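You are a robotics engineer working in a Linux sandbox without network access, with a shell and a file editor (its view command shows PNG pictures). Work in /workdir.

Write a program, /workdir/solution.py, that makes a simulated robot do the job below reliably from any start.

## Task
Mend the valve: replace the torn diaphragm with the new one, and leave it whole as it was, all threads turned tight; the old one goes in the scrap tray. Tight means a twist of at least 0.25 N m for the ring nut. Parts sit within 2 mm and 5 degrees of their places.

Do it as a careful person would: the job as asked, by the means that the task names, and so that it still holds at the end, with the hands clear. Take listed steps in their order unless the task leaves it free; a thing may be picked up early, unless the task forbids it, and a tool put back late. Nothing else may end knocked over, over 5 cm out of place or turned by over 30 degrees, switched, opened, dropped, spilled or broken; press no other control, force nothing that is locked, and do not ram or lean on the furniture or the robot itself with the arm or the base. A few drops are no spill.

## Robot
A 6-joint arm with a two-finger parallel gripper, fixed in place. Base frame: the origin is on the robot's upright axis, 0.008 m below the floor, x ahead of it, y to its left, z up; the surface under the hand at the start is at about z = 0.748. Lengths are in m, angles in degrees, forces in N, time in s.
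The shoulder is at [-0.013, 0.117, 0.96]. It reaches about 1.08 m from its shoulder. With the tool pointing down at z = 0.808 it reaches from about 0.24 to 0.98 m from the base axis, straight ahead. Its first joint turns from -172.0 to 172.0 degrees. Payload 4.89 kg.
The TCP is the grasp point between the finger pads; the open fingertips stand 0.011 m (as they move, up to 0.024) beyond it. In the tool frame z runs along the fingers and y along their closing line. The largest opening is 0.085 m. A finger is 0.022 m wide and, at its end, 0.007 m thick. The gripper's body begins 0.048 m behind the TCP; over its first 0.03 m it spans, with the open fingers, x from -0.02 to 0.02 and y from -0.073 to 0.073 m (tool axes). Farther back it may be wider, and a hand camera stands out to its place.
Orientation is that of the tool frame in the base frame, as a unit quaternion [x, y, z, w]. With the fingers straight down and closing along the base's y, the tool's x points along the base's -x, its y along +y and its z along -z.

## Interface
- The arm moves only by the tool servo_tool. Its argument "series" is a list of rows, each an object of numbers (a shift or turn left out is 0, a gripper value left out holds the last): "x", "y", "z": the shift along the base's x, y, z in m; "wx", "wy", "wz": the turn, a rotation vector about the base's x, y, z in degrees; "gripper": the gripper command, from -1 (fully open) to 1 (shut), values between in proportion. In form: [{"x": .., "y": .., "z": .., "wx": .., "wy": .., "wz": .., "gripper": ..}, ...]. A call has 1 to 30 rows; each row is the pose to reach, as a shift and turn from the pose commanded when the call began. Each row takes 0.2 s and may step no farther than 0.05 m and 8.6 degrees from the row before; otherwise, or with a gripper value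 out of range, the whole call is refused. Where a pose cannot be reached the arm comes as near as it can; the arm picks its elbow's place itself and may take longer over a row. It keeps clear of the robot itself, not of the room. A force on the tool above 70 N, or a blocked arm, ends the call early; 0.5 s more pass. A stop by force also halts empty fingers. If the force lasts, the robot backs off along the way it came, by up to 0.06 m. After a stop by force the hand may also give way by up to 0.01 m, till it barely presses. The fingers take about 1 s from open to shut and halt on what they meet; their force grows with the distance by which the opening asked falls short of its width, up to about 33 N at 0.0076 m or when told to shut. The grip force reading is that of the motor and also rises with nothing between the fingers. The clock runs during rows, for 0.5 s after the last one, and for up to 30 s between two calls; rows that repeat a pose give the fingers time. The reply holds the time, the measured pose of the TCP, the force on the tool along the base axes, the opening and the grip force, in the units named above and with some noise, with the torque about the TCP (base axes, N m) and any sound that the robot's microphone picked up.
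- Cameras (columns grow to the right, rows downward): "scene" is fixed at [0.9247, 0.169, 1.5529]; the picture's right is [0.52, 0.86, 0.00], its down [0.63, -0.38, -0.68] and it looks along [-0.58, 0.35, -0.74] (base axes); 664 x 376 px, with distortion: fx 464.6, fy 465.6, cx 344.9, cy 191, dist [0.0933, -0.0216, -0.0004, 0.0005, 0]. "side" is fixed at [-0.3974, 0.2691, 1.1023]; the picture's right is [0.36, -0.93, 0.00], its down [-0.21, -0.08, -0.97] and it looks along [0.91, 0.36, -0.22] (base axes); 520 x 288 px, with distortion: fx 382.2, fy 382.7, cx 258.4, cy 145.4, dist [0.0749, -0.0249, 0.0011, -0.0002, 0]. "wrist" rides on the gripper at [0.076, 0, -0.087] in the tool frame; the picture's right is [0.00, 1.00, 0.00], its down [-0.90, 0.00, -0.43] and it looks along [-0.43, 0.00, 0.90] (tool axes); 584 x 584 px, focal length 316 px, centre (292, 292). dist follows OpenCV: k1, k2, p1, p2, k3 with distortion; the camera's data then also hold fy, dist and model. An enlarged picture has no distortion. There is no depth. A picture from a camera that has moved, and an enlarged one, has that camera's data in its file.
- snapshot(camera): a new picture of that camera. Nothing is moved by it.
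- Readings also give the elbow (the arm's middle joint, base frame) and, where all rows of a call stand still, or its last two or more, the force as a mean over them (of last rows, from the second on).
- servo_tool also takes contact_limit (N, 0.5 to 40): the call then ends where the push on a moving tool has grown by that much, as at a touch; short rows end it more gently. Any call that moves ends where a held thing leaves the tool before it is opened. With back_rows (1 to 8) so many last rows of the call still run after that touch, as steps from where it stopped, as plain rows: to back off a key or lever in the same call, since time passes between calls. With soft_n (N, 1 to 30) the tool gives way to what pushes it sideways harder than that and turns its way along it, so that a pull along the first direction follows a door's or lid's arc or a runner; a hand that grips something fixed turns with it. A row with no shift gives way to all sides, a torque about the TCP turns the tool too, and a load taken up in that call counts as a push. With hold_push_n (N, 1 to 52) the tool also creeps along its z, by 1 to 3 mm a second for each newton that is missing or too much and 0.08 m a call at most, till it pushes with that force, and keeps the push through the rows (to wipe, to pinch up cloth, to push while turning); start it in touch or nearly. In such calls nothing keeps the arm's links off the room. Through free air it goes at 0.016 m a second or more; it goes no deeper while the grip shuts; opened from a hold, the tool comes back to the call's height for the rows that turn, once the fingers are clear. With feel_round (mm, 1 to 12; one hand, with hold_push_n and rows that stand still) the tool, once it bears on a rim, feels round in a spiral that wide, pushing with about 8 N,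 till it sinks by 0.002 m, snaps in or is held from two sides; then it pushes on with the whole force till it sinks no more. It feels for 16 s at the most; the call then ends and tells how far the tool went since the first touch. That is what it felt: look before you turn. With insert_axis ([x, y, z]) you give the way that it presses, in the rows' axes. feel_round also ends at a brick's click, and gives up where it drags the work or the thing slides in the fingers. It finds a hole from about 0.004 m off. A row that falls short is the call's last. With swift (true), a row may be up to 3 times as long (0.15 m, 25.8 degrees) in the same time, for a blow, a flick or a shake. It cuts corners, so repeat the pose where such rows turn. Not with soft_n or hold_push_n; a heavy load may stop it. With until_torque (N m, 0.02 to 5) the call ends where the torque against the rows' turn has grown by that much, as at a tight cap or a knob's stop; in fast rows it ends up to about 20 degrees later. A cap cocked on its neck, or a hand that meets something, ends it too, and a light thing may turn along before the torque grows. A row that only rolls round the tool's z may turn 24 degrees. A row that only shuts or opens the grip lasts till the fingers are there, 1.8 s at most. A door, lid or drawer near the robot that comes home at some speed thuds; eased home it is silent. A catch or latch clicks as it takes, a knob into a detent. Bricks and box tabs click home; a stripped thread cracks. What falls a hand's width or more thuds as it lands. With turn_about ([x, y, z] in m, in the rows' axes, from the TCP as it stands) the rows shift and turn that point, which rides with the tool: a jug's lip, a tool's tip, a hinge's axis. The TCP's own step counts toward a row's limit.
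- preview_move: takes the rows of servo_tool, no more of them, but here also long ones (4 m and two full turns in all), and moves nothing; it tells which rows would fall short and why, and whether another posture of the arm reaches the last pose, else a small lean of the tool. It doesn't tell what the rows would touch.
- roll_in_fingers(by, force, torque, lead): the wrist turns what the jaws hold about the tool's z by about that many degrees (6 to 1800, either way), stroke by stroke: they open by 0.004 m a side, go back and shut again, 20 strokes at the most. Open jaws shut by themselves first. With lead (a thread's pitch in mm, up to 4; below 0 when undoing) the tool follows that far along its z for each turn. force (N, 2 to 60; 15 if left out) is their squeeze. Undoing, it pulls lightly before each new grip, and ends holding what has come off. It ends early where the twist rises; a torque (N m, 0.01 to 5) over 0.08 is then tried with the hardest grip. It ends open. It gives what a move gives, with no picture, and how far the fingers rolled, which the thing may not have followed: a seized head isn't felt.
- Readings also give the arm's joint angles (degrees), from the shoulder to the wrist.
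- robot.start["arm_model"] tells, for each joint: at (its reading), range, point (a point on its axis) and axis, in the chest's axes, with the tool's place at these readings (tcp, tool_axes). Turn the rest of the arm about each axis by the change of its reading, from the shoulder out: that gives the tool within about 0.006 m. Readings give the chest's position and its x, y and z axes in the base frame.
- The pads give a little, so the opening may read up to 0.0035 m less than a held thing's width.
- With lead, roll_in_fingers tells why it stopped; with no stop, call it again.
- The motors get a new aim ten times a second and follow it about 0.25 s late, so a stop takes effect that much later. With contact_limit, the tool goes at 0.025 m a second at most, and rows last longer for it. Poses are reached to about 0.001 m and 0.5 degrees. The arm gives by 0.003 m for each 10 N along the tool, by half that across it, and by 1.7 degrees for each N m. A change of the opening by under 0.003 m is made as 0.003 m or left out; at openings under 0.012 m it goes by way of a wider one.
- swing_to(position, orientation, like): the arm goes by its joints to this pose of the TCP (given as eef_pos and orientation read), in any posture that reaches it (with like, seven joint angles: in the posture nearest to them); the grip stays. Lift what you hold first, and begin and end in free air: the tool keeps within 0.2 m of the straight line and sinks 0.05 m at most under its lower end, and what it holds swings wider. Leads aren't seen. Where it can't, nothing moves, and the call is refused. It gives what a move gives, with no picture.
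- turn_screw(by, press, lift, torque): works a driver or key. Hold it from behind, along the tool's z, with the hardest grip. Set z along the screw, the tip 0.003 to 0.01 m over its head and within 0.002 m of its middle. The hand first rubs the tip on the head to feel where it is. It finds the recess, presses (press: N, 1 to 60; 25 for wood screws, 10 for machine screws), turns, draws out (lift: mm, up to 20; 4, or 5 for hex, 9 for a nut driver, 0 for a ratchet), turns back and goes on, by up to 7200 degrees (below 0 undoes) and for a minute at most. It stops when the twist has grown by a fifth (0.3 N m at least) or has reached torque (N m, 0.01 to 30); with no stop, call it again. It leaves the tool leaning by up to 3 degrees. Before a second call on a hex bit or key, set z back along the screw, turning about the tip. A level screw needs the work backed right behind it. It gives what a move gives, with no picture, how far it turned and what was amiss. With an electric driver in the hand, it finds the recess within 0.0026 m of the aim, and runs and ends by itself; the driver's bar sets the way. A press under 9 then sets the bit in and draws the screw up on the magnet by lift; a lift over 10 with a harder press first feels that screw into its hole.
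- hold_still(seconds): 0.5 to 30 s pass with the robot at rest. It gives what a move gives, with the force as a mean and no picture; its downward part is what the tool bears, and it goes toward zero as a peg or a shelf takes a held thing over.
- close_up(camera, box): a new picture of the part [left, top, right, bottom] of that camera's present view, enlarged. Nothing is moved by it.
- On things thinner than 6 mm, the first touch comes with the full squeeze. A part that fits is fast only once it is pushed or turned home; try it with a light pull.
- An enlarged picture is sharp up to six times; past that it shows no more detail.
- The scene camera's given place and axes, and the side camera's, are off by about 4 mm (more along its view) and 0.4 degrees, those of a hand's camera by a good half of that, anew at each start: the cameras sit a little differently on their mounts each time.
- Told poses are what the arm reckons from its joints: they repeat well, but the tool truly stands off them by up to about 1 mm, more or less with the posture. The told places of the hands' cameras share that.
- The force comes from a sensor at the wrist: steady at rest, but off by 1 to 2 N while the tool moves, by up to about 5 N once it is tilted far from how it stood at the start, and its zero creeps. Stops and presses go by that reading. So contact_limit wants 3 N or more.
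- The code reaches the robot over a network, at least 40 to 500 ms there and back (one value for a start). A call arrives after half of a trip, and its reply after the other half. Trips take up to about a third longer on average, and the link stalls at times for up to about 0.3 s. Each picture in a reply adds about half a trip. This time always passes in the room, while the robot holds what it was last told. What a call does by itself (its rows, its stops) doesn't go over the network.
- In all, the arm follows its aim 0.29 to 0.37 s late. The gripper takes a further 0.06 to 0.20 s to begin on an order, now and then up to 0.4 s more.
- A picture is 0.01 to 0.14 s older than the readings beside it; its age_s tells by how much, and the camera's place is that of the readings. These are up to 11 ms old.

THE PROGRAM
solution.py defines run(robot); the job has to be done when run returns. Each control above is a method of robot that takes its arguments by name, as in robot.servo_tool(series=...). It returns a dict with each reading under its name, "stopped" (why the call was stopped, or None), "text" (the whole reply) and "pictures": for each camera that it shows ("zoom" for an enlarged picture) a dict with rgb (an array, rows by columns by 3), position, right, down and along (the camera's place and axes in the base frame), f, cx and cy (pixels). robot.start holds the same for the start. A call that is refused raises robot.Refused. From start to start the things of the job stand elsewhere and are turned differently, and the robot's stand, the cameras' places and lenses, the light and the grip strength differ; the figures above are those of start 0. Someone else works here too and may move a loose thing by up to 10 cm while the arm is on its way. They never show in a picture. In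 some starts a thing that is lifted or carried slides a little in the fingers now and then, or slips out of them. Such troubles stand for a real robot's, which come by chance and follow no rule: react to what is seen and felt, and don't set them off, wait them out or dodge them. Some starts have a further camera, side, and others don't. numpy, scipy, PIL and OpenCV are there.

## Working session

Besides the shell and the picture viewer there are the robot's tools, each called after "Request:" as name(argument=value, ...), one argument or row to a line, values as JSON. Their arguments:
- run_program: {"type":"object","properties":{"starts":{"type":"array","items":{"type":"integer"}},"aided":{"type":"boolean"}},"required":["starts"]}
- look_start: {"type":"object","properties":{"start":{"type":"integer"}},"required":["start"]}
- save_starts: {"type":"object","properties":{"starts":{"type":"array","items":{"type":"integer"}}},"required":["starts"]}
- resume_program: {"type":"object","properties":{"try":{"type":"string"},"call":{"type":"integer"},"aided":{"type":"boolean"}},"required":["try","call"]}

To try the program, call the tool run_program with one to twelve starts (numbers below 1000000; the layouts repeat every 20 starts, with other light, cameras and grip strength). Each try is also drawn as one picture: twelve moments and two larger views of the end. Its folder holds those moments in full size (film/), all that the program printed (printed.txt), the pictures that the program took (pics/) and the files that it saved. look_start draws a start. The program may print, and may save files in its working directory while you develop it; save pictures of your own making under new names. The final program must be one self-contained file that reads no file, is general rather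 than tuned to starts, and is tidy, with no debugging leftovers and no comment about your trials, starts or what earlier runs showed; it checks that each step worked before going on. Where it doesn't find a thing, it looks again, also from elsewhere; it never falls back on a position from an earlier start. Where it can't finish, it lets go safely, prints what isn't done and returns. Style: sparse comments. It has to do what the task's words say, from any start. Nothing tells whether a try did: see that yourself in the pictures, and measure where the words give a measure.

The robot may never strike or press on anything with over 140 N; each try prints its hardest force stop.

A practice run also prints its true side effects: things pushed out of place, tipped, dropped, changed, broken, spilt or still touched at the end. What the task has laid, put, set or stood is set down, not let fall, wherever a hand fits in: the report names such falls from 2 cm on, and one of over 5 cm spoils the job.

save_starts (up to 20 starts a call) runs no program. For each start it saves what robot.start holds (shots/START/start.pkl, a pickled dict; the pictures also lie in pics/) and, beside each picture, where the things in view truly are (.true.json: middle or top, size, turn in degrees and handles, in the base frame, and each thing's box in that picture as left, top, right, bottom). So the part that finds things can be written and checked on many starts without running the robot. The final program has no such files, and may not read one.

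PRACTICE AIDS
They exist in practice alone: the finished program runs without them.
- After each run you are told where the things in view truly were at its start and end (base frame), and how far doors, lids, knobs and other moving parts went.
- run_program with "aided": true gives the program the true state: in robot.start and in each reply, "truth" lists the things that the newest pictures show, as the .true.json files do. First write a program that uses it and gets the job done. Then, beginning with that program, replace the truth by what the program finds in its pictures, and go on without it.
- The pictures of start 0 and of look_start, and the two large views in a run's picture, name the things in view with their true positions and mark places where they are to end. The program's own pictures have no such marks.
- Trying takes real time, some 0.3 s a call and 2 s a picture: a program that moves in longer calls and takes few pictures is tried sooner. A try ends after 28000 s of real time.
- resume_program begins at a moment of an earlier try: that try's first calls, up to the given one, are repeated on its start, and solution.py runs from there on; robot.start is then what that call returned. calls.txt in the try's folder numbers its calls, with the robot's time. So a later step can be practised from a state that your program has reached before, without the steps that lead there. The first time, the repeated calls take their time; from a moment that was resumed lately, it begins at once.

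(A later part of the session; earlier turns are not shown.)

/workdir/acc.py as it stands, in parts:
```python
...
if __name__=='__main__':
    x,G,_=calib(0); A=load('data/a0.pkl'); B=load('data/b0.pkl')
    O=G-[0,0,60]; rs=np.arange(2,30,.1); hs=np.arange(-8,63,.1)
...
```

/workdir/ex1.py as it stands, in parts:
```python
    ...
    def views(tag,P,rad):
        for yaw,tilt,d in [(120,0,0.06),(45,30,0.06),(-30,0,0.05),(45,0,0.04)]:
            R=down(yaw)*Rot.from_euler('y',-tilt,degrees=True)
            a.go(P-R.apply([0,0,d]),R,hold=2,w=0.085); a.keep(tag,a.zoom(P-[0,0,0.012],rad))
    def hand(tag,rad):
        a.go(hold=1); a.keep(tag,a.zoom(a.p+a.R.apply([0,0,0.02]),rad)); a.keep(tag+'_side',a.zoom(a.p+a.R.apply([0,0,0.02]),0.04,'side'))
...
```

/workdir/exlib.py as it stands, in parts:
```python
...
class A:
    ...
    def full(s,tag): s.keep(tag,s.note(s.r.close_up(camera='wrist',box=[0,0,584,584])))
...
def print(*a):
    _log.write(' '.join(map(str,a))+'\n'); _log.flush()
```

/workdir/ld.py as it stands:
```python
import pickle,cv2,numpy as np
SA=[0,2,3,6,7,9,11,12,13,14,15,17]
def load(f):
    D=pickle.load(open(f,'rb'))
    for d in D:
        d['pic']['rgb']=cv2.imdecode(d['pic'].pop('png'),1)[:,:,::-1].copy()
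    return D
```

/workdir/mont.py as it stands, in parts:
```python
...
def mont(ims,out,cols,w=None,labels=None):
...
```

View /workdir/tmp/m.png

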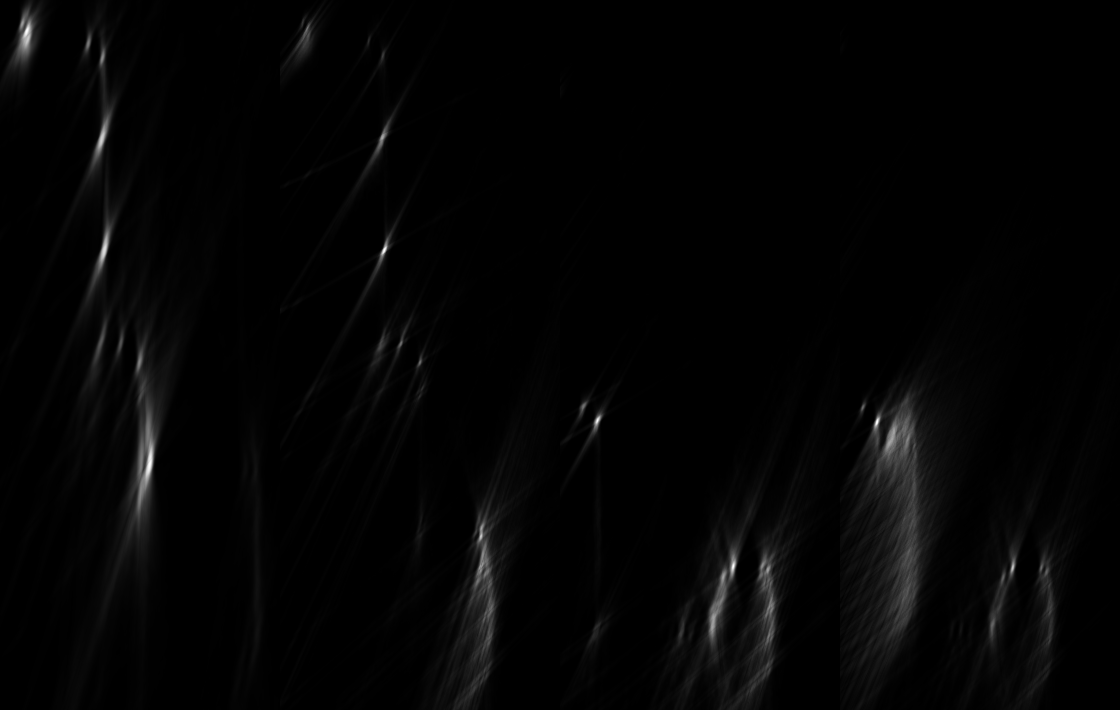

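```bash
cd /workdir; mkdir -p src; cat > src/a_head.py <<'EOF'
"""Replace the torn diaphragm of a sprinkler valve.

From the body up, the valve stacks a diaphragm, a spring, a bonnet and a ring nut. Each part is
found by fitting its outline to close-ups of the hand camera, on the bench and in the fingers.
"""
from collections import namedtuple

import cv2
import numpy as np
from scipy.spatial.transform import Rotation

UP = np.array([0.0, 0.0, 1.0])


# ---------------------------------------------------------------- geometry

def norm(v):
    return np.linalg.norm(v, axis=-1)


def unit(v):
    return v / np.maximum(norm(v), 1e-12)[..., None]


def turn(vector):
    return Rotation.from_rotvec(vector, degrees=True).as_matrix()


def turn_vector(R):
    return Rotation.from_matrix(R).as_rotvec(degrees=True)


def angle(a, b):
    return float(np.degrees(np.arccos(np.clip(a @ b, -1, 1))))


def swing(a, b):
    """The shortest turn that takes direction a to direction b."""
    axis = np.cross(a, b)
    return turn((unit(axis) if norm(axis) > 1e-9 else np.array([1.0, 0, 0])) * angle(a, b))


def heading(degrees):
    return np.array([np.cos(np.radians(degrees)), np.sin(np.radians(degrees)), 0.0])


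def bearing(v):
    return float(np.degrees(np.arctan2(v[1], v[0])))


def wrap(degrees):
    return (degrees + 180) % 360 - 180


def grid(a, b, half_a, half_b, step):
    u, v = (np.arange(-int(half / step), int(half / step) + 1) * step for half in (half_a, half_b))
    return (u[:, None, None] * a + v[None, :, None] * b).reshape(-1, 3)


class Pose:
    def __init__(self, p, R=np.eye(3)):
        self.p, self.R = np.array(p, float), np.array(R, float)

    @property
    def z(self):
        return self.R[:, 2]

    def __mul__(self, other):
        return Pose(self.out(other.p), self.R @ other.R)

    def __add__(self, shift):
        return Pose(self.p + shift, self.R)

    def inv(self):
        return Pose(-self.p @ self.R, self.R.T)

    def out(self, points):
        return np.asarray(points) @ self.R.T + self.p

    def into(self, points):
        return (points - self.p) @ self.R


EOF
cat > src/b_shapes.py <<'EOF'
# ---------------------------------------------------------------- the parts' shapes

EDGE, GLINT, BLUE, GREEN, DARK, GREY, TAN, BUSY, CALM = range(9)


def ring(r, h, count, start=0.0):
    a = start + np.arange(count) * 2 * np.pi / count
    return (np.stack([r * np.cos(a), r * np.sin(a), np.full(count, h)], 1),
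            np.stack([-np.sin(a), np.cos(a), np.zeros(count)], 1))


class Turned:
    """A solid of revolution, in nominal millimetres; the true size is measured at run time.

    The profile runs anticlockwise: (radius, height, shows as an edge, colour of the next face).
    """
    spins = (0,)

    def __init__(self, profile):
        self.profile = profile
        corners = np.array([v[:2] for v in profile], float)
        self.radius, self.height = corners.max(0)
        solid = np.zeros((1000, 320), np.uint8)
        cv2.fillPoly(solid, [np.round((corners + [0, 30]) * 10).astype(np.int32)], 1)
        self.solid = cv2.erode(solid, np.ones((3, 3), np.uint8)) > 0
        self.hull = np.concatenate([ring(r, h, 24)[0] for r, h in corners])
        self.cache = {}

    def contains(self, X):
        r = np.minimum(np.hypot(X[..., 0], X[..., 1]) * 10 + 0.5, 319).astype(int)
        return self.solid[np.clip(X[..., 2] * 10 + 300.5, 0, 999).astype(int), r]

    def faces(self):
        return zip(self.profile, self.profile[1:] + self.profile[:1])

    def fixed_marks(self, step):
        marks = []
        for (r, h, sharp, colour), (r2, h2, _, _) in self.faces():
            if sharp:
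                marks.append((*ring(r, h, max(12, int(6.3 * r / step))), EDGE))
            rows = int(np.hypot(r2 - r, h2 - h) / 5) + 1
            for t in (np.arange(rows) + 0.5) / rows if colour else ():
                middle = r + (r2 - r) * t
                marks.append((*ring(middle, h + (h2 - h) * t, int(middle) + 3, 9 * t), colour))
        return marks

    def limbs(self, eye, step):
        marks = []
        far, towards = np.hypot(eye[0], eye[1]), np.arctan2(eye[1], eye[0])
        for (r, h, _, _), (r2, h2, _, _) in self.faces():
            if h2 - h > 4 and abs(r2 - r) < 0.3 and far > r:
                z = np.arange(h + 0.7, h2 - 0.5, step)
                for a in towards + np.arccos(r / far) * np.array([-1, 1]):
                    marks.append((np.outer(z, UP) + [r * np.cos(a), r * np.sin(a), 0],
                                  np.tile(UP, (len(z), 1)), EDGE))
        return marks

    def hides(self, points, eye):
        steps = np.r_[0.4:4:0.6, 4:self.radius + self.height:1.5]
        return self.contains(points[:, None] + unit(eye - points)[:, None] * steps[:, None]).any(1)

    def marks(self, eye, step):
        """The points that show from the eye: places, directions of their edges, and kinds."""
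        if step not in self.cache:
            self.cache[step] = self.fixed_marks(step)
        marks = self.cache[step] + self.limbs(eye, step)
        points, along = (np.concatenate([m[i] for m in marks]) for i in (0, 1))
        kinds = np.concatenate([np.full(len(m[0]), m[2]) for m in marks])
        seen = ~self.hides(points, eye)
        return points[seen], along[seen], kinds[seen]


class Fluted(Turned):
    """A turned part with a scalloped rim."""
    FLUTES, CREST, DEPTH = 16, 27.6, 1.2
    spins = (0, 7.5, 15)

    def fixed_marks(self, step):
        a = np.arange(0, 2 * np.pi, step / self.CREST)
        r = self.CREST - self.DEPTH * np.abs(np.sin(a * self.FLUTES / 2)) ** 1.5
        rim = np.stack([r * np.cos(a), r * np.sin(a), 0 * a], 1)
        along = unit(np.gradient(rim, axis=0))
        return super().fixed_marks(step) + [(rim + UP * h, along, EDGE) for h in (0.2, self.height - 0.2)]

    def limbs(self, eye, step):
        return []


class Coil(Turned):
    """A spring of bright wire, which shows by the glint along the wire."""
    MEAN, WIRE, PITCH, TURNS = 8.4, 1.2, 3.05, 6
    spins = tuple(range(0, 360, 60))

    def __init__(self):
        inner, outer, top = self.MEAN - self.WIRE, self.MEAN + self.WIRE, self.PITCH * self.TURNS + 2 * self.WIRE
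        super().__init__([(inner, 0, 0, 0), (outer, 0, 0, 0), (outer, top, 0, 0), (inner, top, 0, 0)])

    def contains(self, X):
        phase = np.arctan2(X[..., 1], X[..., 0]) / (2 * np.pi) % 1
        level = (X[..., 2] - self.WIRE) / self.PITCH - phase
        gap = (level - np.clip(np.round(level), 0, self.TURNS - 1)) * self.PITCH
        return np.hypot(np.hypot(X[..., 0], X[..., 1]) - self.MEAN, gap) < self.WIRE - 0.1

    def marks(self, eye, step):
        a = np.arange(0, 2 * np.pi * self.TURNS, step / self.MEAN)
        rise = self.PITCH / (2 * np.pi)
        wire = np.stack([self.MEAN * np.cos(a), self.MEAN * np.sin(a), self.WIRE + rise * a], 1)
        along = unit(np.stack([-wire[:, 1], wire[:, 0], np.full(len(a), rise)], 1))
        side = unit(np.cross(along, eye - wire)) * self.WIRE
        crest = wire + np.cross(side, along)
        rims = np.concatenate([wire + side, wire - side])
        outline = ~self.hides(rims, 2 * rims - eye)
        points = np.concatenate([crest, crest[::3], rims[outline]])
        along = np.concatenate([along, along[::3], np.tile(along, (2, 1))[outline]])
        kinds = np.repeat([GLINT, BUSY, EDGE], [len(crest), len(crest[::3]), outline.sum()])
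        seen = ~self.hides(points, eye)
        return points[seen], along[seen], kinds[seen]


def diaphragm_shape(disc, stem):
    return Turned([(0, 0, 0, disc), (17.5, 0, 1, disc), (17.5, 3.6, 1, disc), (5.7, 3.8, 1, stem),
                   (5.7, 24.65, 1, 0), (4.25, 26.05, 1, stem), (0, 26.05, 0, 0)])


NEW_DIAPHRAGM = diaphragm_shape(BLUE, GREY)
TORN_DIAPHRAGM = diaphragm_shape(TAN, TAN)
SPRING = Coil()
BONNET = Turned([(0, 0, 0, 0), (17.8, 0, 1, GREEN), (17.8, 6.2, 0, GREEN), (22.1, 6.4, 1, 0), (22.1, 9.5, 1, GREEN),
                 (15.9, 9.8, 0, GREEN), (15.95, 26.7, 1, 0), (14.0, 28.6, 1, 0), (12.25, 28.65, 1, DARK),
                 (12.35, 38.0, 1, GREY), (12.35, 49.0, 1, DARK), (12.25, 57.2, 1, 0), (10.8, 58.6, 1, DARK),
                 (4.7, 58.6, 0, 0), (4.7, 59.8, 1, 0), (4.3, 60.2, 0, TAN), (0, 60.2, 0, 0)])
NUT = Fluted([(23.2, 0, 1, GREY), (26.4, 0, 0, GREY), (26.4, 18.7, 0, GREY), (16.85, 18.7, 1, 0),
              (16.85, 12.0, 0, 0), (23.2, 12.0, 0, 0)])
NECK = Turned([(0, -20, 0, 0), (22.7, -20, 0, DARK), (22.7, 5.7, 1, 0), (22.2, 6.2, 0, DARK), (19.2, 6.2, 1, 0),
               (19.2, -3.8, 0, 0), (0, -3.8, 0, 0)])


EOF
cat > src/c_vision.py <<'EOF'
# ---------------------------------------------------------------- seeing

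Fit = namedtuple("Fit", "pose size score")
DIRECTIONS = 8


def tip_reach(opening):
    """How far the fingertips stand beyond the TCP."""
    return np.sqrt(0.057 ** 2 - (opening / 2 - 0.0063) ** 2) - 0.033


def blur(image, sigma):
    return cv2.GaussianBlur(image, (0, 0), sigma)


def ramp(x, low, high):
    return np.clip((x - low) / (high - low), 0, 1)


def sample(image, uv):
    return cv2.remap(image, uv.astype(np.float32), None, cv2.INTER_LINEAR, borderMode=cv2.BORDER_REPLICATE)


class View:
    """A picture with its camera; mount is the correction of the camera's told pose."""

    def __init__(self, picture, mount=Pose([0, 0, 0]), white=140.0, tool=None, opening=0.085):
        axes = np.array([picture[k] for k in ("right", "down", "along")]).T
        self.told = Pose(picture["position"], Rotation.from_matrix(axes).as_matrix())
        self.camera = self.told * mount
        self.f, self.centre = picture["f"], np.array([picture["cx"], picture["cy"]]) - 0.5
        self.rgb = (picture["rgb"] / white).astype(np.float32)
        self.tone = blur(np.sqrt(self.rgb + 0.03), 0.8)
        self.tool, self.opening = tool, opening
        self.cached = None

    def project(self, X):
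        v = self.camera.into(X)
        return self.centre + self.f * v[..., :2] / np.maximum(v[..., 2:], 1e-3)

    def on_level(self, uv, z):
        rays = np.insert((uv - self.centre) / self.f, 2, 1.0, axis=-1) @ self.camera.R.T
        return self.camera.p + rays * (z - self.camera.p[2]) / np.minimum(rays[..., 2:], -1e-3)

    def shows(self, X):
        """Which points are in the picture and not behind the hand."""
        uv = self.project(X)
        seen = ((uv > 3) & (uv < np.array(self.rgb.shape[1::-1]) - 4)).all(-1)
        if self.tool is None:
            return seen
        eye = self.tool.into(self.camera.p)
        ray = self.tool.into(X) - eye + 1e-9
        half, tip = self.opening / 2, tip_reach(self.opening)
        boxes = [([-0.038, -0.075, -0.1], [0.038, 0.075, -0.06]), ([-0.02, -0.075, -0.1], [0.02, 0.075, -0.047])]
        for s in (-1, 1):
            boxes.append(([-0.0115, s * (half + 0.0006), -0.05], [0.0115, s * (half + 0.009), tip + 0.0005]))
            boxes.append(([-0.008, s * (half + 0.007), -0.05], [0.008, s * (half + 0.02), tip - 0.002]))
            boxes.append(([-0.02, s * (half + 0.002), -0.07], [0.02, s * 0.075, tip - 0.038]))
        for low, high in boxes:
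            a, b = (low - eye) / ray, (high - eye) / ray
            enter, leave = np.minimum(a, b).max(-1), np.maximum(a, b).min(-1)
            seen &= ~((enter < leave) & (enter < 1) & (leave > 0))
        return seen

    def evidence(self, pixels_per_mm):
        """Coarse maps, one for each direction of edge and of glint and one for each colour."""
        if self.cached:
            return self.cached
        shrink = min(1.0, 3.0 / pixels_per_mm)
        mm = pixels_per_mm * shrink
        rgb = cv2.resize(self.rgb, None, fx=shrink, fy=shrink, interpolation=cv2.INTER_AREA)
        tone = blur(np.sqrt(rgb + 0.03), 0.7)
        gx, gy = cv2.Sobel(tone, -1, 1, 0) / 8, cv2.Sobel(tone, -1, 0, 1) / 8
        xx, yy, xy = (gx * gx).sum(2), (gy * gy).sum(2), (gx * gy).sum(2)
        slope = np.sqrt(xx + yy)
        crisp = np.maximum(slope - 0.7 * blur(slope, mm) - 0.002, 0)
        edges = crisp / (crisp + 0.012), np.arctan2(2 * xy, xx - yy) / 2
        grey = blur(tone.mean(2), 0.3 * mm)
        xx, yy, xy = (-cv2.Sobel(grey, -1, i, j) / 4 * mm * mm for i, j in ((2, 0), (0, 2), (1, 1)))
        ridge = np.maximum((xx + yy) / 2 + np.hypot((xx - yy) / 2, xy), 0)
        glints = ridge ** 2 / (ridge ** 2 + 0.2 ** 2), np.arctan2(2 * xy, xx - yy) / 2
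        maps = []
        for (strength, across), spread in ((edges, 5), (glints, 3)):
            kernel = cv2.getStructuringElement(cv2.MORPH_ELLIPSE, (spread, spread))
            for k in range(DIRECTIONS):
                aligned = strength * np.cos(across - k * np.pi / DIRECTIONS) ** 12
                maps.append(blur(cv2.dilate(aligned, kernel), 0.3 * spread))
        r, g, b = np.moveaxis(blur(rgb, 0.7) + 0.02, 2, 0)
        top = np.maximum(np.maximum(r, g), b)
        plain = ramp(1 - np.minimum(np.minimum(r, g), b) / top, 0.5, 0.3)
        busy = ramp(blur(ridge, 1.2 * mm), 0.04, 0.12)
        maps += [ramp((b - r) / (b + r), 0.15, 0.3), ramp((g - np.maximum(r, b)) / g, 0.05, 0.18),
                 ramp(top, 0.85, 0.6) * plain, ramp(top, 0.2, 0.45) * plain, ramp((r - b) / (r + b), 0.08, 0.18),
                 busy, 1 - busy]
        self.cached = np.stack(maps), shrink
        return self.cached


def marks_in(view, shape, pose, size, step, others=()):
    """A shape's marks that this view shows, in the base frame."""
    points, along, kinds = shape.marks(pose.into(view.camera.p) / size, step)
    points, along = pose.out(points * size), along @ pose.R.T
    seen = view.shows(points)
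    for other, at in others:
        seen &= ~other.hides(at.into(points) / size, at.into(view.camera.p) / size)
    return points[seen], along[seen], kinds[seen]


def normals_in(view, points, along):
    uv = view.project(points)
    return uv, unit(view.project(points + along * 1e-4) - uv)[:, ::-1] * [1, -1]


def scan(view, shape, size, poses, shifts, others=(), keep=6):
    """Tries each pose with each shift, and returns those that match the view best."""
    middle = UP * shape.height * size / 2
    maps, shrink = view.evidence(view.f * size / norm(poses[0].out(middle) - view.camera.p))
    _, rows, columns = maps.shape
    steps = (shifts @ view.camera.R).astype(np.float32)
    cx, cy = ((view.centre + 0.5) * shrink).tolist()
    found = []
    for pose in poses:
        points, along, kinds = marks_in(view, shape, pose, size, 3.0, others)
        lines = kinds <= GLINT
        if lines.sum() < 15 or lines.all():
            continue
        normal = normals_in(view, points, along)[1]
        direction = np.round(np.arctan2(normal[:, 1], normal[:, 0]) / np.pi * DIRECTIONS).astype(int) % DIRECTIONS
        layer = np.where(lines, kinds * DIRECTIONS + direction, 2 * DIRECTIONS + kinds - BLUE)
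        v = view.camera.into(points).astype(np.float32)
        zoom = float(view.f * shrink) / (v[:, 2] + steps[:, 2:])
        column = np.clip((v[:, 0] + steps[:, :1]) * zoom + cx, 0, columns - 1).astype(np.int32)
        row = np.clip((v[:, 1] + steps[:, 1:2]) * zoom + cy, 0, rows - 1).astype(np.int32)
        weights = np.where(lines, 0.75 / lines.sum(), 0.25 / (~lines).sum()).astype(np.float32)
        scores = maps.take((layer * rows + row) * columns + column) @ weights
        found.append((scores.max(), pose + shifts[scores.argmax()]))
    return [pose for _, pose in sorted(found, key=lambda item: -item[0])[:keep]]


def match_lines(view, uv, normal, kinds, mm, reach):
    """For each mark, the way along its normal to the likeliest edge or glint, and its strength."""
    half = int(2.5 * reach + 0.8 * mm) + 3
    t = np.arange(-half, half + 1.0)
    across = uv[:, None] + normal[:, None] * t[:, None]
    aside = normal[:, None, ::-1] * [1.5, -1.5]
    left, middle, right = (sample(view.tone, across + aside * k) for k in (-1, 0, 1))
    tone = (left + middle + right) / 3
    edge = np.maximum(norm(np.gradient(tone, axis=1)) - norm(right - left) / 2, 0)
    grey, gap = cv2.GaussianBlur(tone.mean(2), (0, 1), 0.25 * mm), int(0.8 * mm) + 1
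    glint = np.maximum(grey - (np.roll(grey, gap, 1) + np.roll(grey, -gap, 1)) / 2, 0) / 6
    response = np.where((kinds == GLINT)[:, None], glint, edge)
    before, here, after = response[:, :-2], response[:, 1:-1], response[:, 2:]
    strength = here / (here + 0.008) * ((here >= before) & (here > after))
    best = (strength * here ** 0.25 * np.exp(-0.5 * (t[1:-1] / reach) ** 2)).argmax(1)
    before, here, after, strength = (a[np.arange(len(uv)), best] for a in (before, here, after, strength))
    return t[best + 1] + 0.5 * (before - after) / np.minimum(before + after - 2 * here, -1e-6), strength


def refine(views, shape, pose, size, others=(), sized=False, mounted=False, gripped=False, upright=False,
           reaches=(1.2, 0.8, 0.6, 0.4, 0.3, 0.2, 0.2)):
    """Pulls a shape onto its edges in the views.

    sized and mounted also free its size and the camera's mount; gripped keeps its axis midway
    between the pads, and upright keeps it vertical.
    """
    slack = np.array([5.0] * 3 + [0.1] * 3 + [0.03 if sized else 1e-7]
                     + ([3.0] * 3 + [0.003] * 3 if mounted else [1e-7] * 6))
    for reach in reaches:
        rows, wanted, weights, scores = [], [], [], []
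        middle = pose.out(UP * shape.height * size / 2)
        for view in views:
            points, along, kinds = marks_in(view, shape, pose, size, 1.0, others)
            lines = kinds <= GLINT
            if lines.sum() < 30 or lines.all():
                return Fit(pose, size, 0.0)
            mm = view.f * size / norm(middle - view.camera.p)
            maps, shrink = view.evidence(mm)
            column, row = ((view.project(points[~lines]) + 0.5) * shrink).astype(int).T
            colours = maps[2 * DIRECTIONS + kinds[~lines] - BLUE, row, column].mean()
            points = points[lines]
            uv, normal = normals_in(view, points, along[lines])
            offset, strength = match_lines(view, uv, normal, kinds[lines], mm, max(reach * mm, 1.0))
            v = view.camera.into(points) * 1000
            slope = np.c_[normal, -(normal * v[:, :2]).sum(1) / v[:, 2]] * view.f / v[:, 2:] / mm
            push, arm = slope @ view.camera.R.T, (points - middle) * 1000
            rows.append(np.c_[push, np.cross(arm, push), (arm * push).sum(1), -slope, -np.cross(v, slope)])
            wanted.append(offset / mm)
            weights.append(strength)
            scores.append((strength * np.exp(-0.5 * (offset / max(0.25 * mm, 1.0)) ** 2)).mean() * (0.5 + 0.5 * colours))
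        rows, wanted, weights = (np.concatenate(a) for a in (rows, wanted, weights))
        ties = np.zeros((2, 14))
        if gripped:
            tool = views[0].tool
            y = tool.R[:, 1]
            ties[0, :3], ties[0, 13] = y * 3, 3000 * y @ (tool.p - middle)
            ties[1, 3:6], ties[1, 13] = np.cross(pose.z, y) * 100, -100 * pose.z @ y
        elif upright:
            ties[[0, 1], [3, 4]], ties[:, 13] = 3000, 3000 * np.cross(pose.z, UP)[:2]
        x = np.zeros(13)
        for _ in range(4):
            w = 10 * weights / (1 + ((wanted - rows @ x) / (0.6 * reach)) ** 2) ** 2
            x = np.linalg.solve(rows.T @ (rows * w[:, None]) + ties[:, :13].T @ ties[:, :13] + np.diag(slack ** -2),
                                rows.T @ (w * wanted) + ties[:, :13].T @ ties[:, 13])
        size *= 1 + x[6]
        R = turn(np.degrees(x[3:6])) @ pose.R
        pose = Pose(middle + x[:3] / 1000 - R[:, 2] * shape.height * size / 2, R)
        for view in views if mounted else ():
            view.camera = view.camera * Pose(x[7:10] / 1000, turn(np.degrees(x[10:])))
    return Fit(pose, size, float(np.mean(scores) + min(scores)) / 2)


def best_fit(views, shape, size, poses, shifts, others=(), keep=6, **freedom):
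    fits = [refine(views, shape, pose, size, others, **freedom)
            for pose in scan(views[-1], shape, size, poses, shifts, others, keep)]
    return max(fits, key=lambda fit: fit.score, default=Fit(poses[0], size, 0.0))


EOF
cat > vt.py <<'EOF'
import time
from ld import *; from mont import mont
for f in ('a_head','b_shapes','c_vision'): exec(open(f'src/{f}.py').read())
np.set_printoptions(precision=2,suppress=True,linewidth=200)
X,Y=np.eye(3)[:2]
def draw(v,items,w=140):
    im=np.clip(v.rgb*w,0,255).astype(np.uint8)[:,:,::-1].copy()
    for shape,fit,oth in items:
        P,T,K=marks_in(v,shape,fit.pose,fit.size,1.0,oth)
        for u,k in zip(v.project(P),K):
            if k<=GLINT: cv2.circle(im,tuple(np.round(u*8).astype(int).tolist()),10,(0,0,255) if k==EDGE else (0,200,0),-1,cv2.LINE_AA,3)
    return im
def calib(s):
    D=load(f'data/a{s}.pkl'); V=[View(d['pic'],tool=Pose(d['pos'],Rotation.from_quat(d['ori']).as_matrix())) for d in D if d['tag']=='cal']
    b=D[5]['truth']['valve bonnet']; p=Pose([*b['centre'][:2],b['foot_top_z'][0]]); size=D[5]['truth']['sprinkler valve body']['size'][0]/.159/1000
    fits=[best_fit([v],BONNET,size,[p],grid(X,Y,.012,.012,.001),[(NUT,p+UP*-2.2*size)],upright=True) for v in V]
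    A=np.concatenate([np.c_[np.eye(3),-v.camera.R] for v in V]); x=np.linalg.lstsq(A,np.concatenate([f.pose.p for f in fits]),rcond=None)[0]
    for v in V: v.camera=v.told*Pose(x[3:])
    p=Pose(x[:3])
    f=refine(V,BONNET,p,size,[(NUT,p+UP*-2.2*size)],sized=True,mounted=True)
    f=refine(V,BONNET,f.pose,f.size,[(NUT,f.pose+UP*-2.2*size)],sized=True,mounted=True)
    return D,V,f,V[0].told.inv()*V[0].camera,[q.score for q in fits],size,b
if __name__=='__main__':
    ims=[]
    for s in SA:
        t=time.time(); D,V,f,m,sc,size,b=calib(s)
        n=best_fit(V,NUT,f.size,[Pose(f.pose.p-UP*2.2*size,turn(UP*a)) for a in range(0,23,4)],grid(X,Y,0,0,1),[(BONNET,f.pose)])
        print(s,np.array(sc),'%.2f'%f.score,(f.pose.p-[*b['centre'][:2],b['foot_top_z'][0]])*1000,'tilt %.2f'%angle(f.pose.z,UP),'%.4f'%(f.size/size),m.p*1000,turn_vector(m.R),'nut %.2f'%n.score,(n.pose.p-f.pose.p)/f.size,'%.1f'%(time.time()-t))
        if s in(0,9,14): ims+=[draw(V[i],[(BONNET,f,[(NUT,n.pose)]),(NUT,n,[(BONNET,f.pose)])]) for i in (3,5)]
    mont(ims,'tmp/m.png',3)
EOF
python3 vt.py
```

```text
0 [0.78 0.71 0.79 0.72 0.74 0.78 0.78] 0.71 [ 0.08 -0.17  0.33] tilt 0.06 0.9960 [-2.03  1.96  3.84] [-0.09  0.09 -0.29] nut 0.75 [ 0.07  0.07 -2.38] 2.7
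2 [0.75 0.68 0.7  0.71 0.7  0.73 0.73] 0.61 [ 0.09  0.3  -0.13] tilt 0.05 1.0059 [-3.41 -1.89 -1.5 ] [-0.19 -0.06  0.07] nut 0.62 [ 0.08  0.06 -2.44] 2.8
3 [0.73 0.7  0.73 0.71 0.73 0.74 0.75] 0.69 [ 0.25 -0.96 -0.4 ] tilt 0.13 0.9995 [-1.75  0.03  1.89] [-0.25  0.23 -0.15] nut 0.71 [ 0.01  0.   -2.38] 2.8
6 [0.69 0.65 0.7  0.69 0.64 0.69 0.7 ] 0.65 [0.71 0.19 0.43] tilt 0.10 1.0032 [-2.05 -0.06 -2.62] [-0.21 -0.07 -0.09] nut 0.70 [ 0.05  0.05 -2.37] 2.7
7 [0.72 0.68 0.69 0.71 0.67 0.71 0.69] 0.65 [-0.21  0.15 -0.82] tilt 0.13 0.9934 [-1.54  0.13  0.61] [-0.15  0.64 -1.36] nut 0.70 [ 0.18 -0.05 -2.45] 2.6
9 [0.68 0.68 0.72 0.69 0.68 0.7  0.75] 0.66 [ 0.64 -0.8   0.29] tilt 0.01 0.9953 [ 1.91 -0.72  3.12] [-0.34  0.14 -0.13] nut 0.73 [ 0.06 -0.04 -2.3 ] 2.6
11 [0.7  0.68 0.69 0.73 0.7  0.74 0.74] 0.69 [-0.32  0.53  0.01] tilt 0.04 1.0059 [-0.16 -0.28 -3.32] [-0.22  0.1   0.27] nut 0.75 [ 0.09  0.06 -2.44] 2.6
12 [0.67 0.63 0.66 0.66 0.64 0.63 0.64] 0.64 [-0.08 -0.36  0.43] tilt 0.07 1.0031 [ 0.25 -0.65 -0.75] [-0.39  0.16 -0.25] nut 0.75 [ 0.05 -0.   -2.4 ] 2.6
13 [0.68 0.66 0.67 0.66 0.69 0.67 0.7 ] 0.64 [ 0.19  0.05 -0.22] tilt 0.10 1.0012 [-0.72 -2.57 -5.38] [-0.46  0.12 -0.44] nut 0.68 [ 0.05 -0.01 -2.28] 2.7
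14 [0.69 0.67 0.69 0.71 0.67 0.7  0.7 ] 0.64 [-1.03 -0.82 -0.2 ] tilt 0.15 0.9956 [ 0.49 -3.04 -2.5 ] [-0.18  0.64 -0.55] nut 0.69 [ 0.04  0.04 -2.33] 2.7
15 [0.73 0.7  0.68 0.71 0.66 0.74 0.73] 0.68 [-0.45 -1.05 -0.35] tilt 0.08 0.9985 [-1.23 -1.28 -0.34] [-0.36 -0.25  0.7 ] nut 0.71 [ 0.05  0.04 -2.46] 2.7
17 [0.67 0.66 0.67 0.68 0.63 0.66 0.73] 0.61 [ 0.18 -0.49  0.1 ] tilt 0.13 0.9971 [-0.21 -1.16  0.11] [-0.39  0.34 -0.77] nut 0.62 [ 0.02  0.   -2.37] 2.6
```

View /workdir/tmp/m.png

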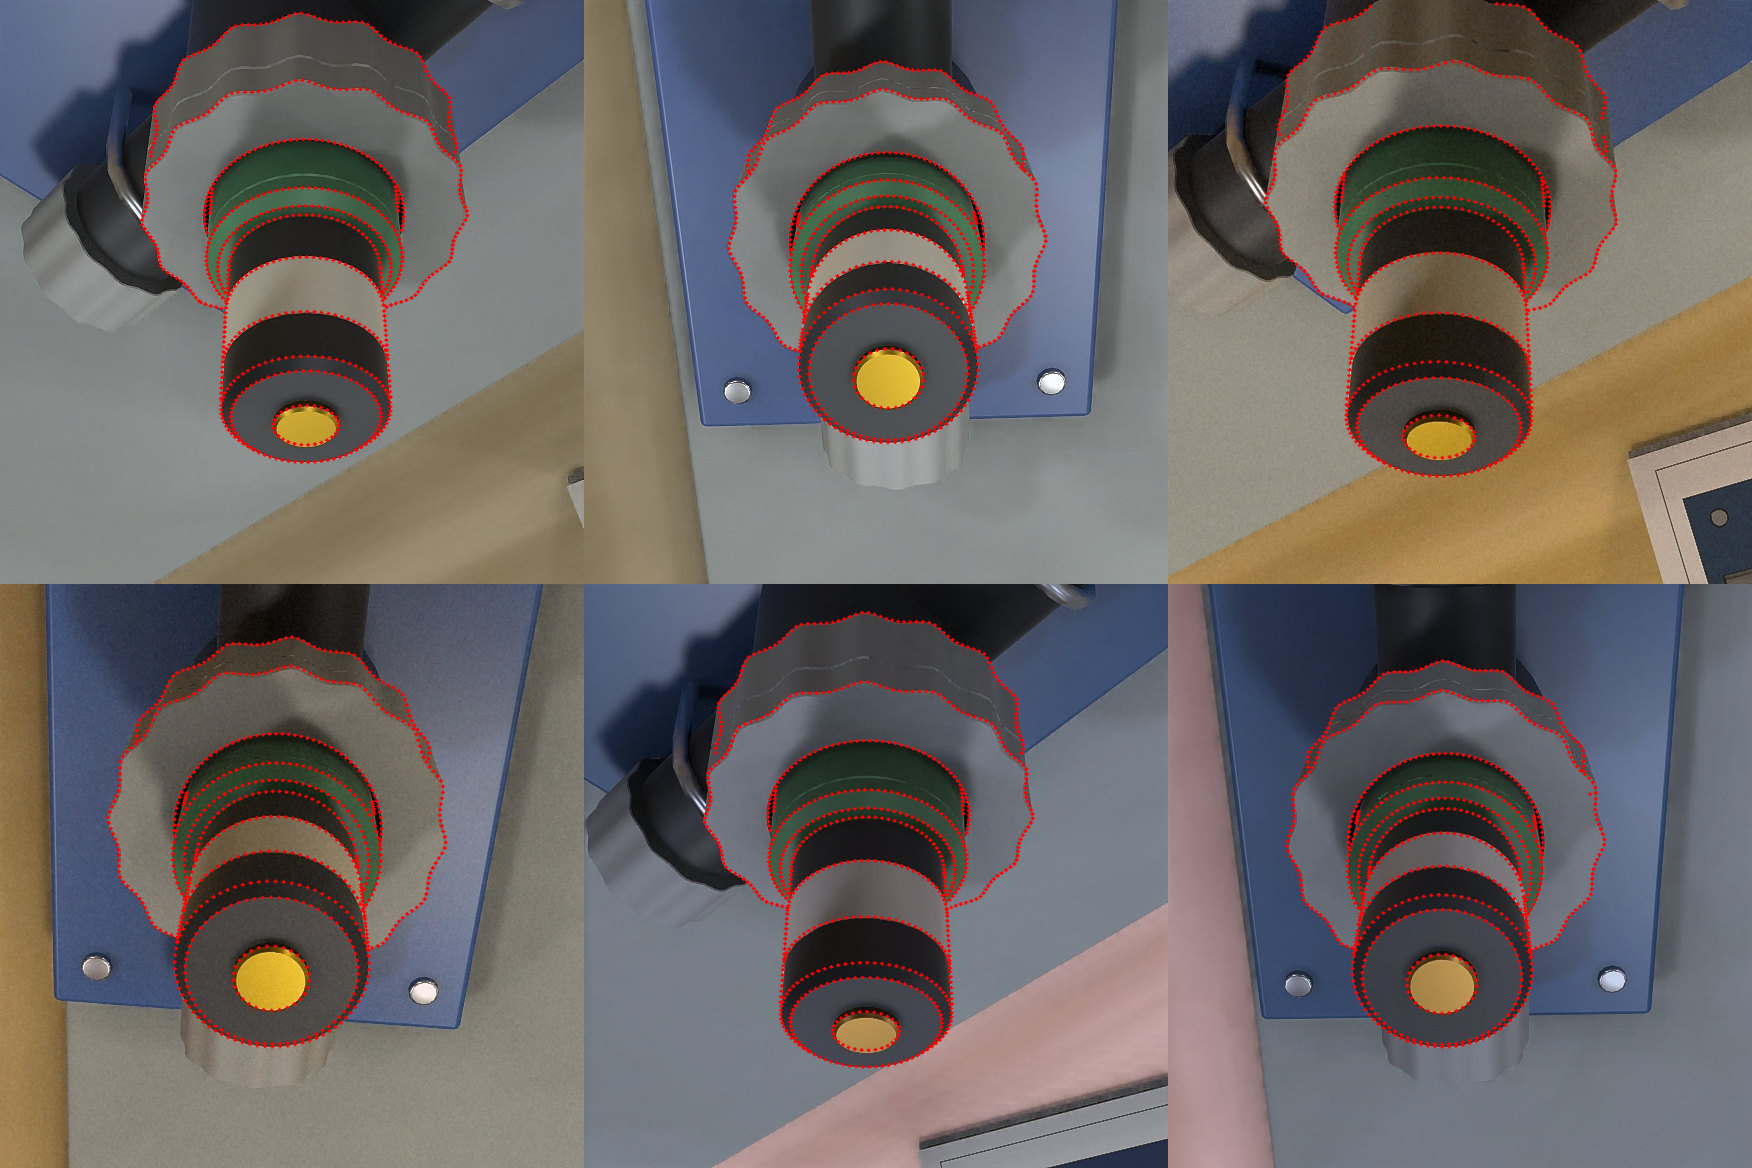

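```bash
cd /workdir; cat >> vt.py <<'EOF'
def mkview(d,m): return View(d['pic'],m,tool=Pose(d['pos'],Rotation.from_quat(d['ori']).as_matrix()),opening=d['w'])
def axes(tilts,step):
    return [turn(heading(a)*t) for t in tilts for a in np.linspace(0,360,max(1,int(round(360*np.sin(np.radians(t))/step))),endpoint=False)]
def about(shape,size,c,Rs,spins=None):
    return [Pose(c-R[:,2]*shape.height*size/2,R@turn(UP*a)) for R in Rs for a in (spins or shape.spins)]
EOF
cat > ba.py <<'EOF'
from vt import *
idx={}; blocks=[]
def var(k,n,sig):
    if k not in idx: idx[k]=(sum(len(v[1]) for v in idx.values()),np.broadcast_to(sig,n))
    return idx[k][0]+np.arange(n)
prior={}
def add(s,name,inst,shape,fit,V,oth,m):
    for v in V:
        P,T,K=marks_in(v,shape,fit.pose,fit.size,1.0,oth); l=K==EDGE; P,T,K=P[l],T[l],K[l]
        mid=fit.pose.p; mm=v.f*fit.size/norm(mid-v.camera.p)
        uv,nr=normals_in(v,P,T); off,st=match_lines(v,uv,nr,K,mm,0.25*mm)
        c=v.camera.into(P)*1000; sl=np.c_[nr,-(nr*c[:,:2]).sum(1)/c[:,2]]*v.f/c[:,2:]/mm
        push=sl@v.camera.R.T; arm=(P-mid)*1000; L=fit.pose.into(P)/fit.size; r=np.hypot(L[:,0],L[:,1])
        rad=(np.c_[L[:,:2]/r[:,None],0*r])@fit.pose.R.T
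        keys=[(name,'limb',round(a,2)) if abs(t@fit.pose.z)>.9 else (name,round(h,2),round(a,2) if a<26 else 27) for a,h,t in zip(r,L[:,2],T)]
        uk=sorted(set(keys),key=str); G=np.zeros((len(P),2*len(uk)))
        for i,k in enumerate(keys): j=uk.index(k); G[i,2*j]=push[i]@rad[i]*fit.size*1000; G[i,2*j+1]=push[i]@fit.pose.z*fit.size*1000
        cm=np.c_[-sl,-np.cross(c,sl)]
        J=np.c_[push,np.cross(arm,push),(arm*push).sum(1),cm,cm,G]
        mi=var((s,'mount'),6,[3,3,3,.003,.003,.003]); prior[tuple(mi)]=-np.r_[m.p*1000,np.radians(turn_vector(m.R))]
        ii=np.r_[var((s,name,inst),6,[9,9,9,.1,.1,.1]),var((s,'size'),1,.003),mi,var((s,'v',tuple(v.told.p),v.f),6,[.08]*3+[.0005]*3),np.concatenate([var(k,2,.5) for k in uk])]
        blocks.append((ii,J,off/mm,st))
ims=[]
for s in SA:
    D,V,f,m,sc,size,b=calib(s)
    n=best_fit(V,NUT,f.size,[Pose(f.pose.p-UP*2.2*size,turn(UP*a)) for a in range(0,23,4)],grid(X,Y,0,0,1),[(BONNET,f.pose)])
    add(s,'bonnet',0,BONNET,f,V,[(NUT,n.pose)],m); add(s,'nut',0,NUT,n,V,[(BONNET,f.pose)],m)
    W=[mkview(d,m) for d in D if d['tag']=='dia']; t=D[13]['truth']['diaphragm']; c=np.array(t['centre'])
    t0=time.time(); g=best_fit(W,NEW_DIAPHRAGM,f.size,about(NEW_DIAPHRAGM,f.size,c,axes(range(0,130,12),12)),grid(X,Y,.02,.02,.0015))
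    print(s,'dia %.2f'%g.score,(g.pose.out(UP*13*g.size)-c)*1000,'tilt %.1f'%angle(g.pose.z,UP),t['tilt'],'%.1fs'%(time.time()-t0))
    add(s,'dia',0,NEW_DIAPHRAGM,g,W,[],m)
    if s in (0,2): ims.append(draw(W[1],[(NEW_DIAPHRAGM,g,[])]))
    if s==0:
        B=[mkview(d,m) for d in load('data/b0.pkl')]; O=f.pose; z=f.size
        def go(name,shape,V,p,oth=[],Rs=[np.eye(3)],**k):
            g=best_fit(V,shape,z,about(shape,z,np.array(p),Rs),grid(X,Y,.01,.01,.001),oth,**k); print(name,'%.2f'%g.score,(g.pose.p-O.p)/z,'%.1f'%angle(g.pose.z,UP),bearing(g.pose.R[:,0]))
            if name!='spring': add(s,name,len(blocks),shape,g,V,oth,m)
            ims.append(draw(V[min(1,len(V)-1)],[(shape,g,oth)])); return g
        go('bonnet',BONNET,B[0:4],O.p+UP*.030,[(NECK,O)]); go('bonnet',BONNET,B[12:16],[.431,.42,.778])
        d=go('old',TORN_DIAPHRAGM,B[25:29],O.p+UP*.009,[(NECK,O)]); go('neck',NECK,B[25:29],O.p+UP*.003,[(TORN_DIAPHRAGM,d.pose)])
        go('nut',NUT,B[33:36],[.572,.629,.767])
        go('spring',SPRING,B[16:20],O.p+UP*.010,[(NECK,O),(TORN_DIAPHRAGM,d.pose)])
        go('spring',SPRING,B[22:23],O.p+UP*.050,gripped=True); go('spring',SPRING,B[24:25],[.229,.57,.772])
N=sum(len(v[1]) for v in idx.values()); sig=np.concatenate([v[1] for v in idx.values()]); x=np.zeros(N); x0=np.zeros(N)
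for k,v in prior.items(): x0[list(k)]=v
for it in range(12):
    H=np.diag(sig**-2.); g=x0/sig**2; R=[]
    for ii,J,y,st in blocks:
        r=y-J@x[ii]; R.append(r); w=20*st/(1+(r/.12)**2)**2
        H[np.ix_(ii,ii)]+=J.T@(J*w[:,None]); g[ii]+=J.T@(w*y)
    x=np.linalg.solve(H,g)
print('median res',np.median(np.abs(np.concatenate(R))))
for nm in ('bonnet','nut','dia','old','neck'):
    print(nm,' '.join('[%s,%s]->(%.2f,%s)'%(k[2],k[1],k[2]+x[v[0]],'' if k[1]=='limb' else '%.2f'%(k[1]+x[v[0]+1])) for k,v in sorted(idx.items(),key=lambda kv:str(kv[0])) if k[0]==nm))
for s in SA:
    i=idx[(s,'mount')][0]; J=np.array([x[v[0]:v[0]+6] for k,v in idx.items() if k[:2]==(s,'v')])
    print(s,(x-x0)[i:i+6]*[1,1,1,57.3,57.3,57.3],'%.4f'%x[idx[(s,'size')][0]],J.std(0)*[1,1,1,57.3,57.3,57.3])
mont(ims,'tmp/m.png',4,480)
EOF
python3 ba.py
```

```text
0 dia 0.74 [0.02 0.78 0.62] tilt 21.1 21 0.7s
bonnet 0.64 [ 0.02  0.01 -0.08] 0.2 0.00016809349572629543
bonnet 0.66 [   2.25 -137.3   -68.14] 0.0 5.6746651434025086e-05
old 0.71 [-0.24  0.19 -4.22] 0.6 -0.0013950069864631773
neck 0.71 [-0.05  0.19 -0.18] 0.3 -0.00016020592397936664
nut 0.67 [144.14  72.81 -59.3 ] 0.8 -6.29699428817365
spring 0.43 [1.35 1.44 0.28] 3.9 -59.514152506785464
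spring 0.39 [ 0.12  0.22 38.43] 2.1 -178.01101025729133
spring 0.51 [-198.41   14.74  -63.07] 3.7 -120.93497917970409
2 dia 0.73 [0.17 0.11 0.52] tilt 29.3 29 0.7s
3 dia 0.72 [ 0.64 -0.81 -0.48] tilt 0.5 0 0.6s
6 dia 0.81 [ 0.87  0.29 -0.5 ] tilt 0.2 0 0.6s
7 dia 0.83 [0.47 0.43 0.28] tilt 0.1 0 0.7s
9 dia 0.70 [-0.29 -0.55  1.78] tilt 0.0 0 0.6s
11 dia 0.71 [0.1  0.27 0.39] tilt 0.3 0 0.6s
12 dia 0.76 [ 1.09 -0.47 -0.1 ] tilt 0.0 0 0.6s
13 dia 0.71 [-0.17  0.15  0.14] tilt 0.4 0 0.6s
14 dia 0.82 [-0.75 -0.08  0.55] tilt 0.2 0 0.6s
15 dia 0.75 [-0.16 -0.7   0.16] tilt 25.9 26 0.6s
17 dia 0.75 [-0.09 -1.16  0.29] tilt 0.7 0 0.6s
median res 0.03675528602070054
bonnet [12.25,limb]->(12.08,) [12.35,limb]->(12.38,) [15.9,limb]->(15.94,) [17.8,-0.0]->(17.56,0.22) [15.95,26.7]->(15.85,26.68) [14.0,28.6]->(13.97,28.61) [12.25,28.65]->(12.10,28.97) [12.35,38.0]->(12.35,37.85) [12.35,49.0]->(12.10,49.09) [12.25,57.2]->(12.11,57.03) [10.8,58.6]->(10.72,58.47) [4.7,59.8]->(4.65,59.72) [22.1,6.4]->(21.92,6.42) [22.1,9.5]->(21.92,9.41)
nut [23.2,0.0]->(23.44,0.12) [27,0.2]->(26.98,0.37) [27,18.5]->(26.95,18.28) [16.85,18.7]->(16.77,18.63)
dia [5.7,limb]->(5.65,) [17.5,-0.0]->(17.51,0.63) [5.7,24.65]->(5.64,24.53) [4.25,26.05]->(4.21,25.98) [17.5,3.6]->(17.53,3.01) [5.7,3.8]->(5.63,3.95)
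old [5.7,limb]->(5.63,) [17.5,-0.0]->(17.51,0.02) [5.7,24.65]->(5.64,24.77) [4.25,26.05]->(4.20,26.17) [17.5,3.6]->(17.19,3.67) [5.7,3.8]->(5.57,3.47)
neck [22.7,limb]->(22.45,) [22.7,5.7]->(22.43,5.72) [19.2,6.2]->(19.11,6.18)
0 [-1.77  2.36  4.42  0.04  0.01 -0.09] 0.0026 [0.05 0.04 0.03 0.01 0.02 0.  ]
2 [-3.66 -1.47 -0.41 -0.1   0.04  0.04] -0.0007 [0.02 0.08 0.03 0.03 0.01 0.  ]
3 [-1.11  0.47  2.45 -0.13  0.01  0.01] 0.0024 [0.04 0.03 0.02 0.01 0.01 0.  ]
6 [-2.09  0.4  -1.17 -0.07 -0.06 -0.01] -0.0010 [0.03 0.03 0.02 0.01 0.01 0.  ]
7 [-0.24  0.51  1.09 -0.04  0.19 -0.2 ] 0.0034 [0.07 0.02 0.02 0.01 0.03 0.  ]
9 [ 2.25 -0.    3.6  -0.13  0.02 -0.07] 0.0032 [0.03 0.04 0.04 0.02 0.01 0.  ]
11 [-0.38  0.32 -2.11 -0.05  0.17 -0.08] -0.0008 [0.05 0.01 0.03 0.01 0.01 0.  ]
12 [ 0.33 -0.25  0.14 -0.28  0.12 -0.13] 0.0008 [0.03 0.02 0.02 0.01 0.01 0.  ]
13 [-0.05 -1.61 -4.03 -0.17 -0.07 -0.04] -0.0003 [0.06 0.03 0.03 0.01 0.02 0.  ]
14 [ 1.74 -2.25 -1.6   0.06  0.25 -0.02] 0.0024 [0.05 0.03 0.05 0.01 0.02 0.  ]
15 [-1.98 -0.63  0.72 -0.18 -0.    0.06] 0.0006 [0.04 0.04 0.04 0.01 0.01 0.  ]
17 [ 0.73 -0.46  1.32 -0.19  0.03 -0.08] -0.0005 [0.05 0.05 0.03 0.02 0.02 0.  ]
```

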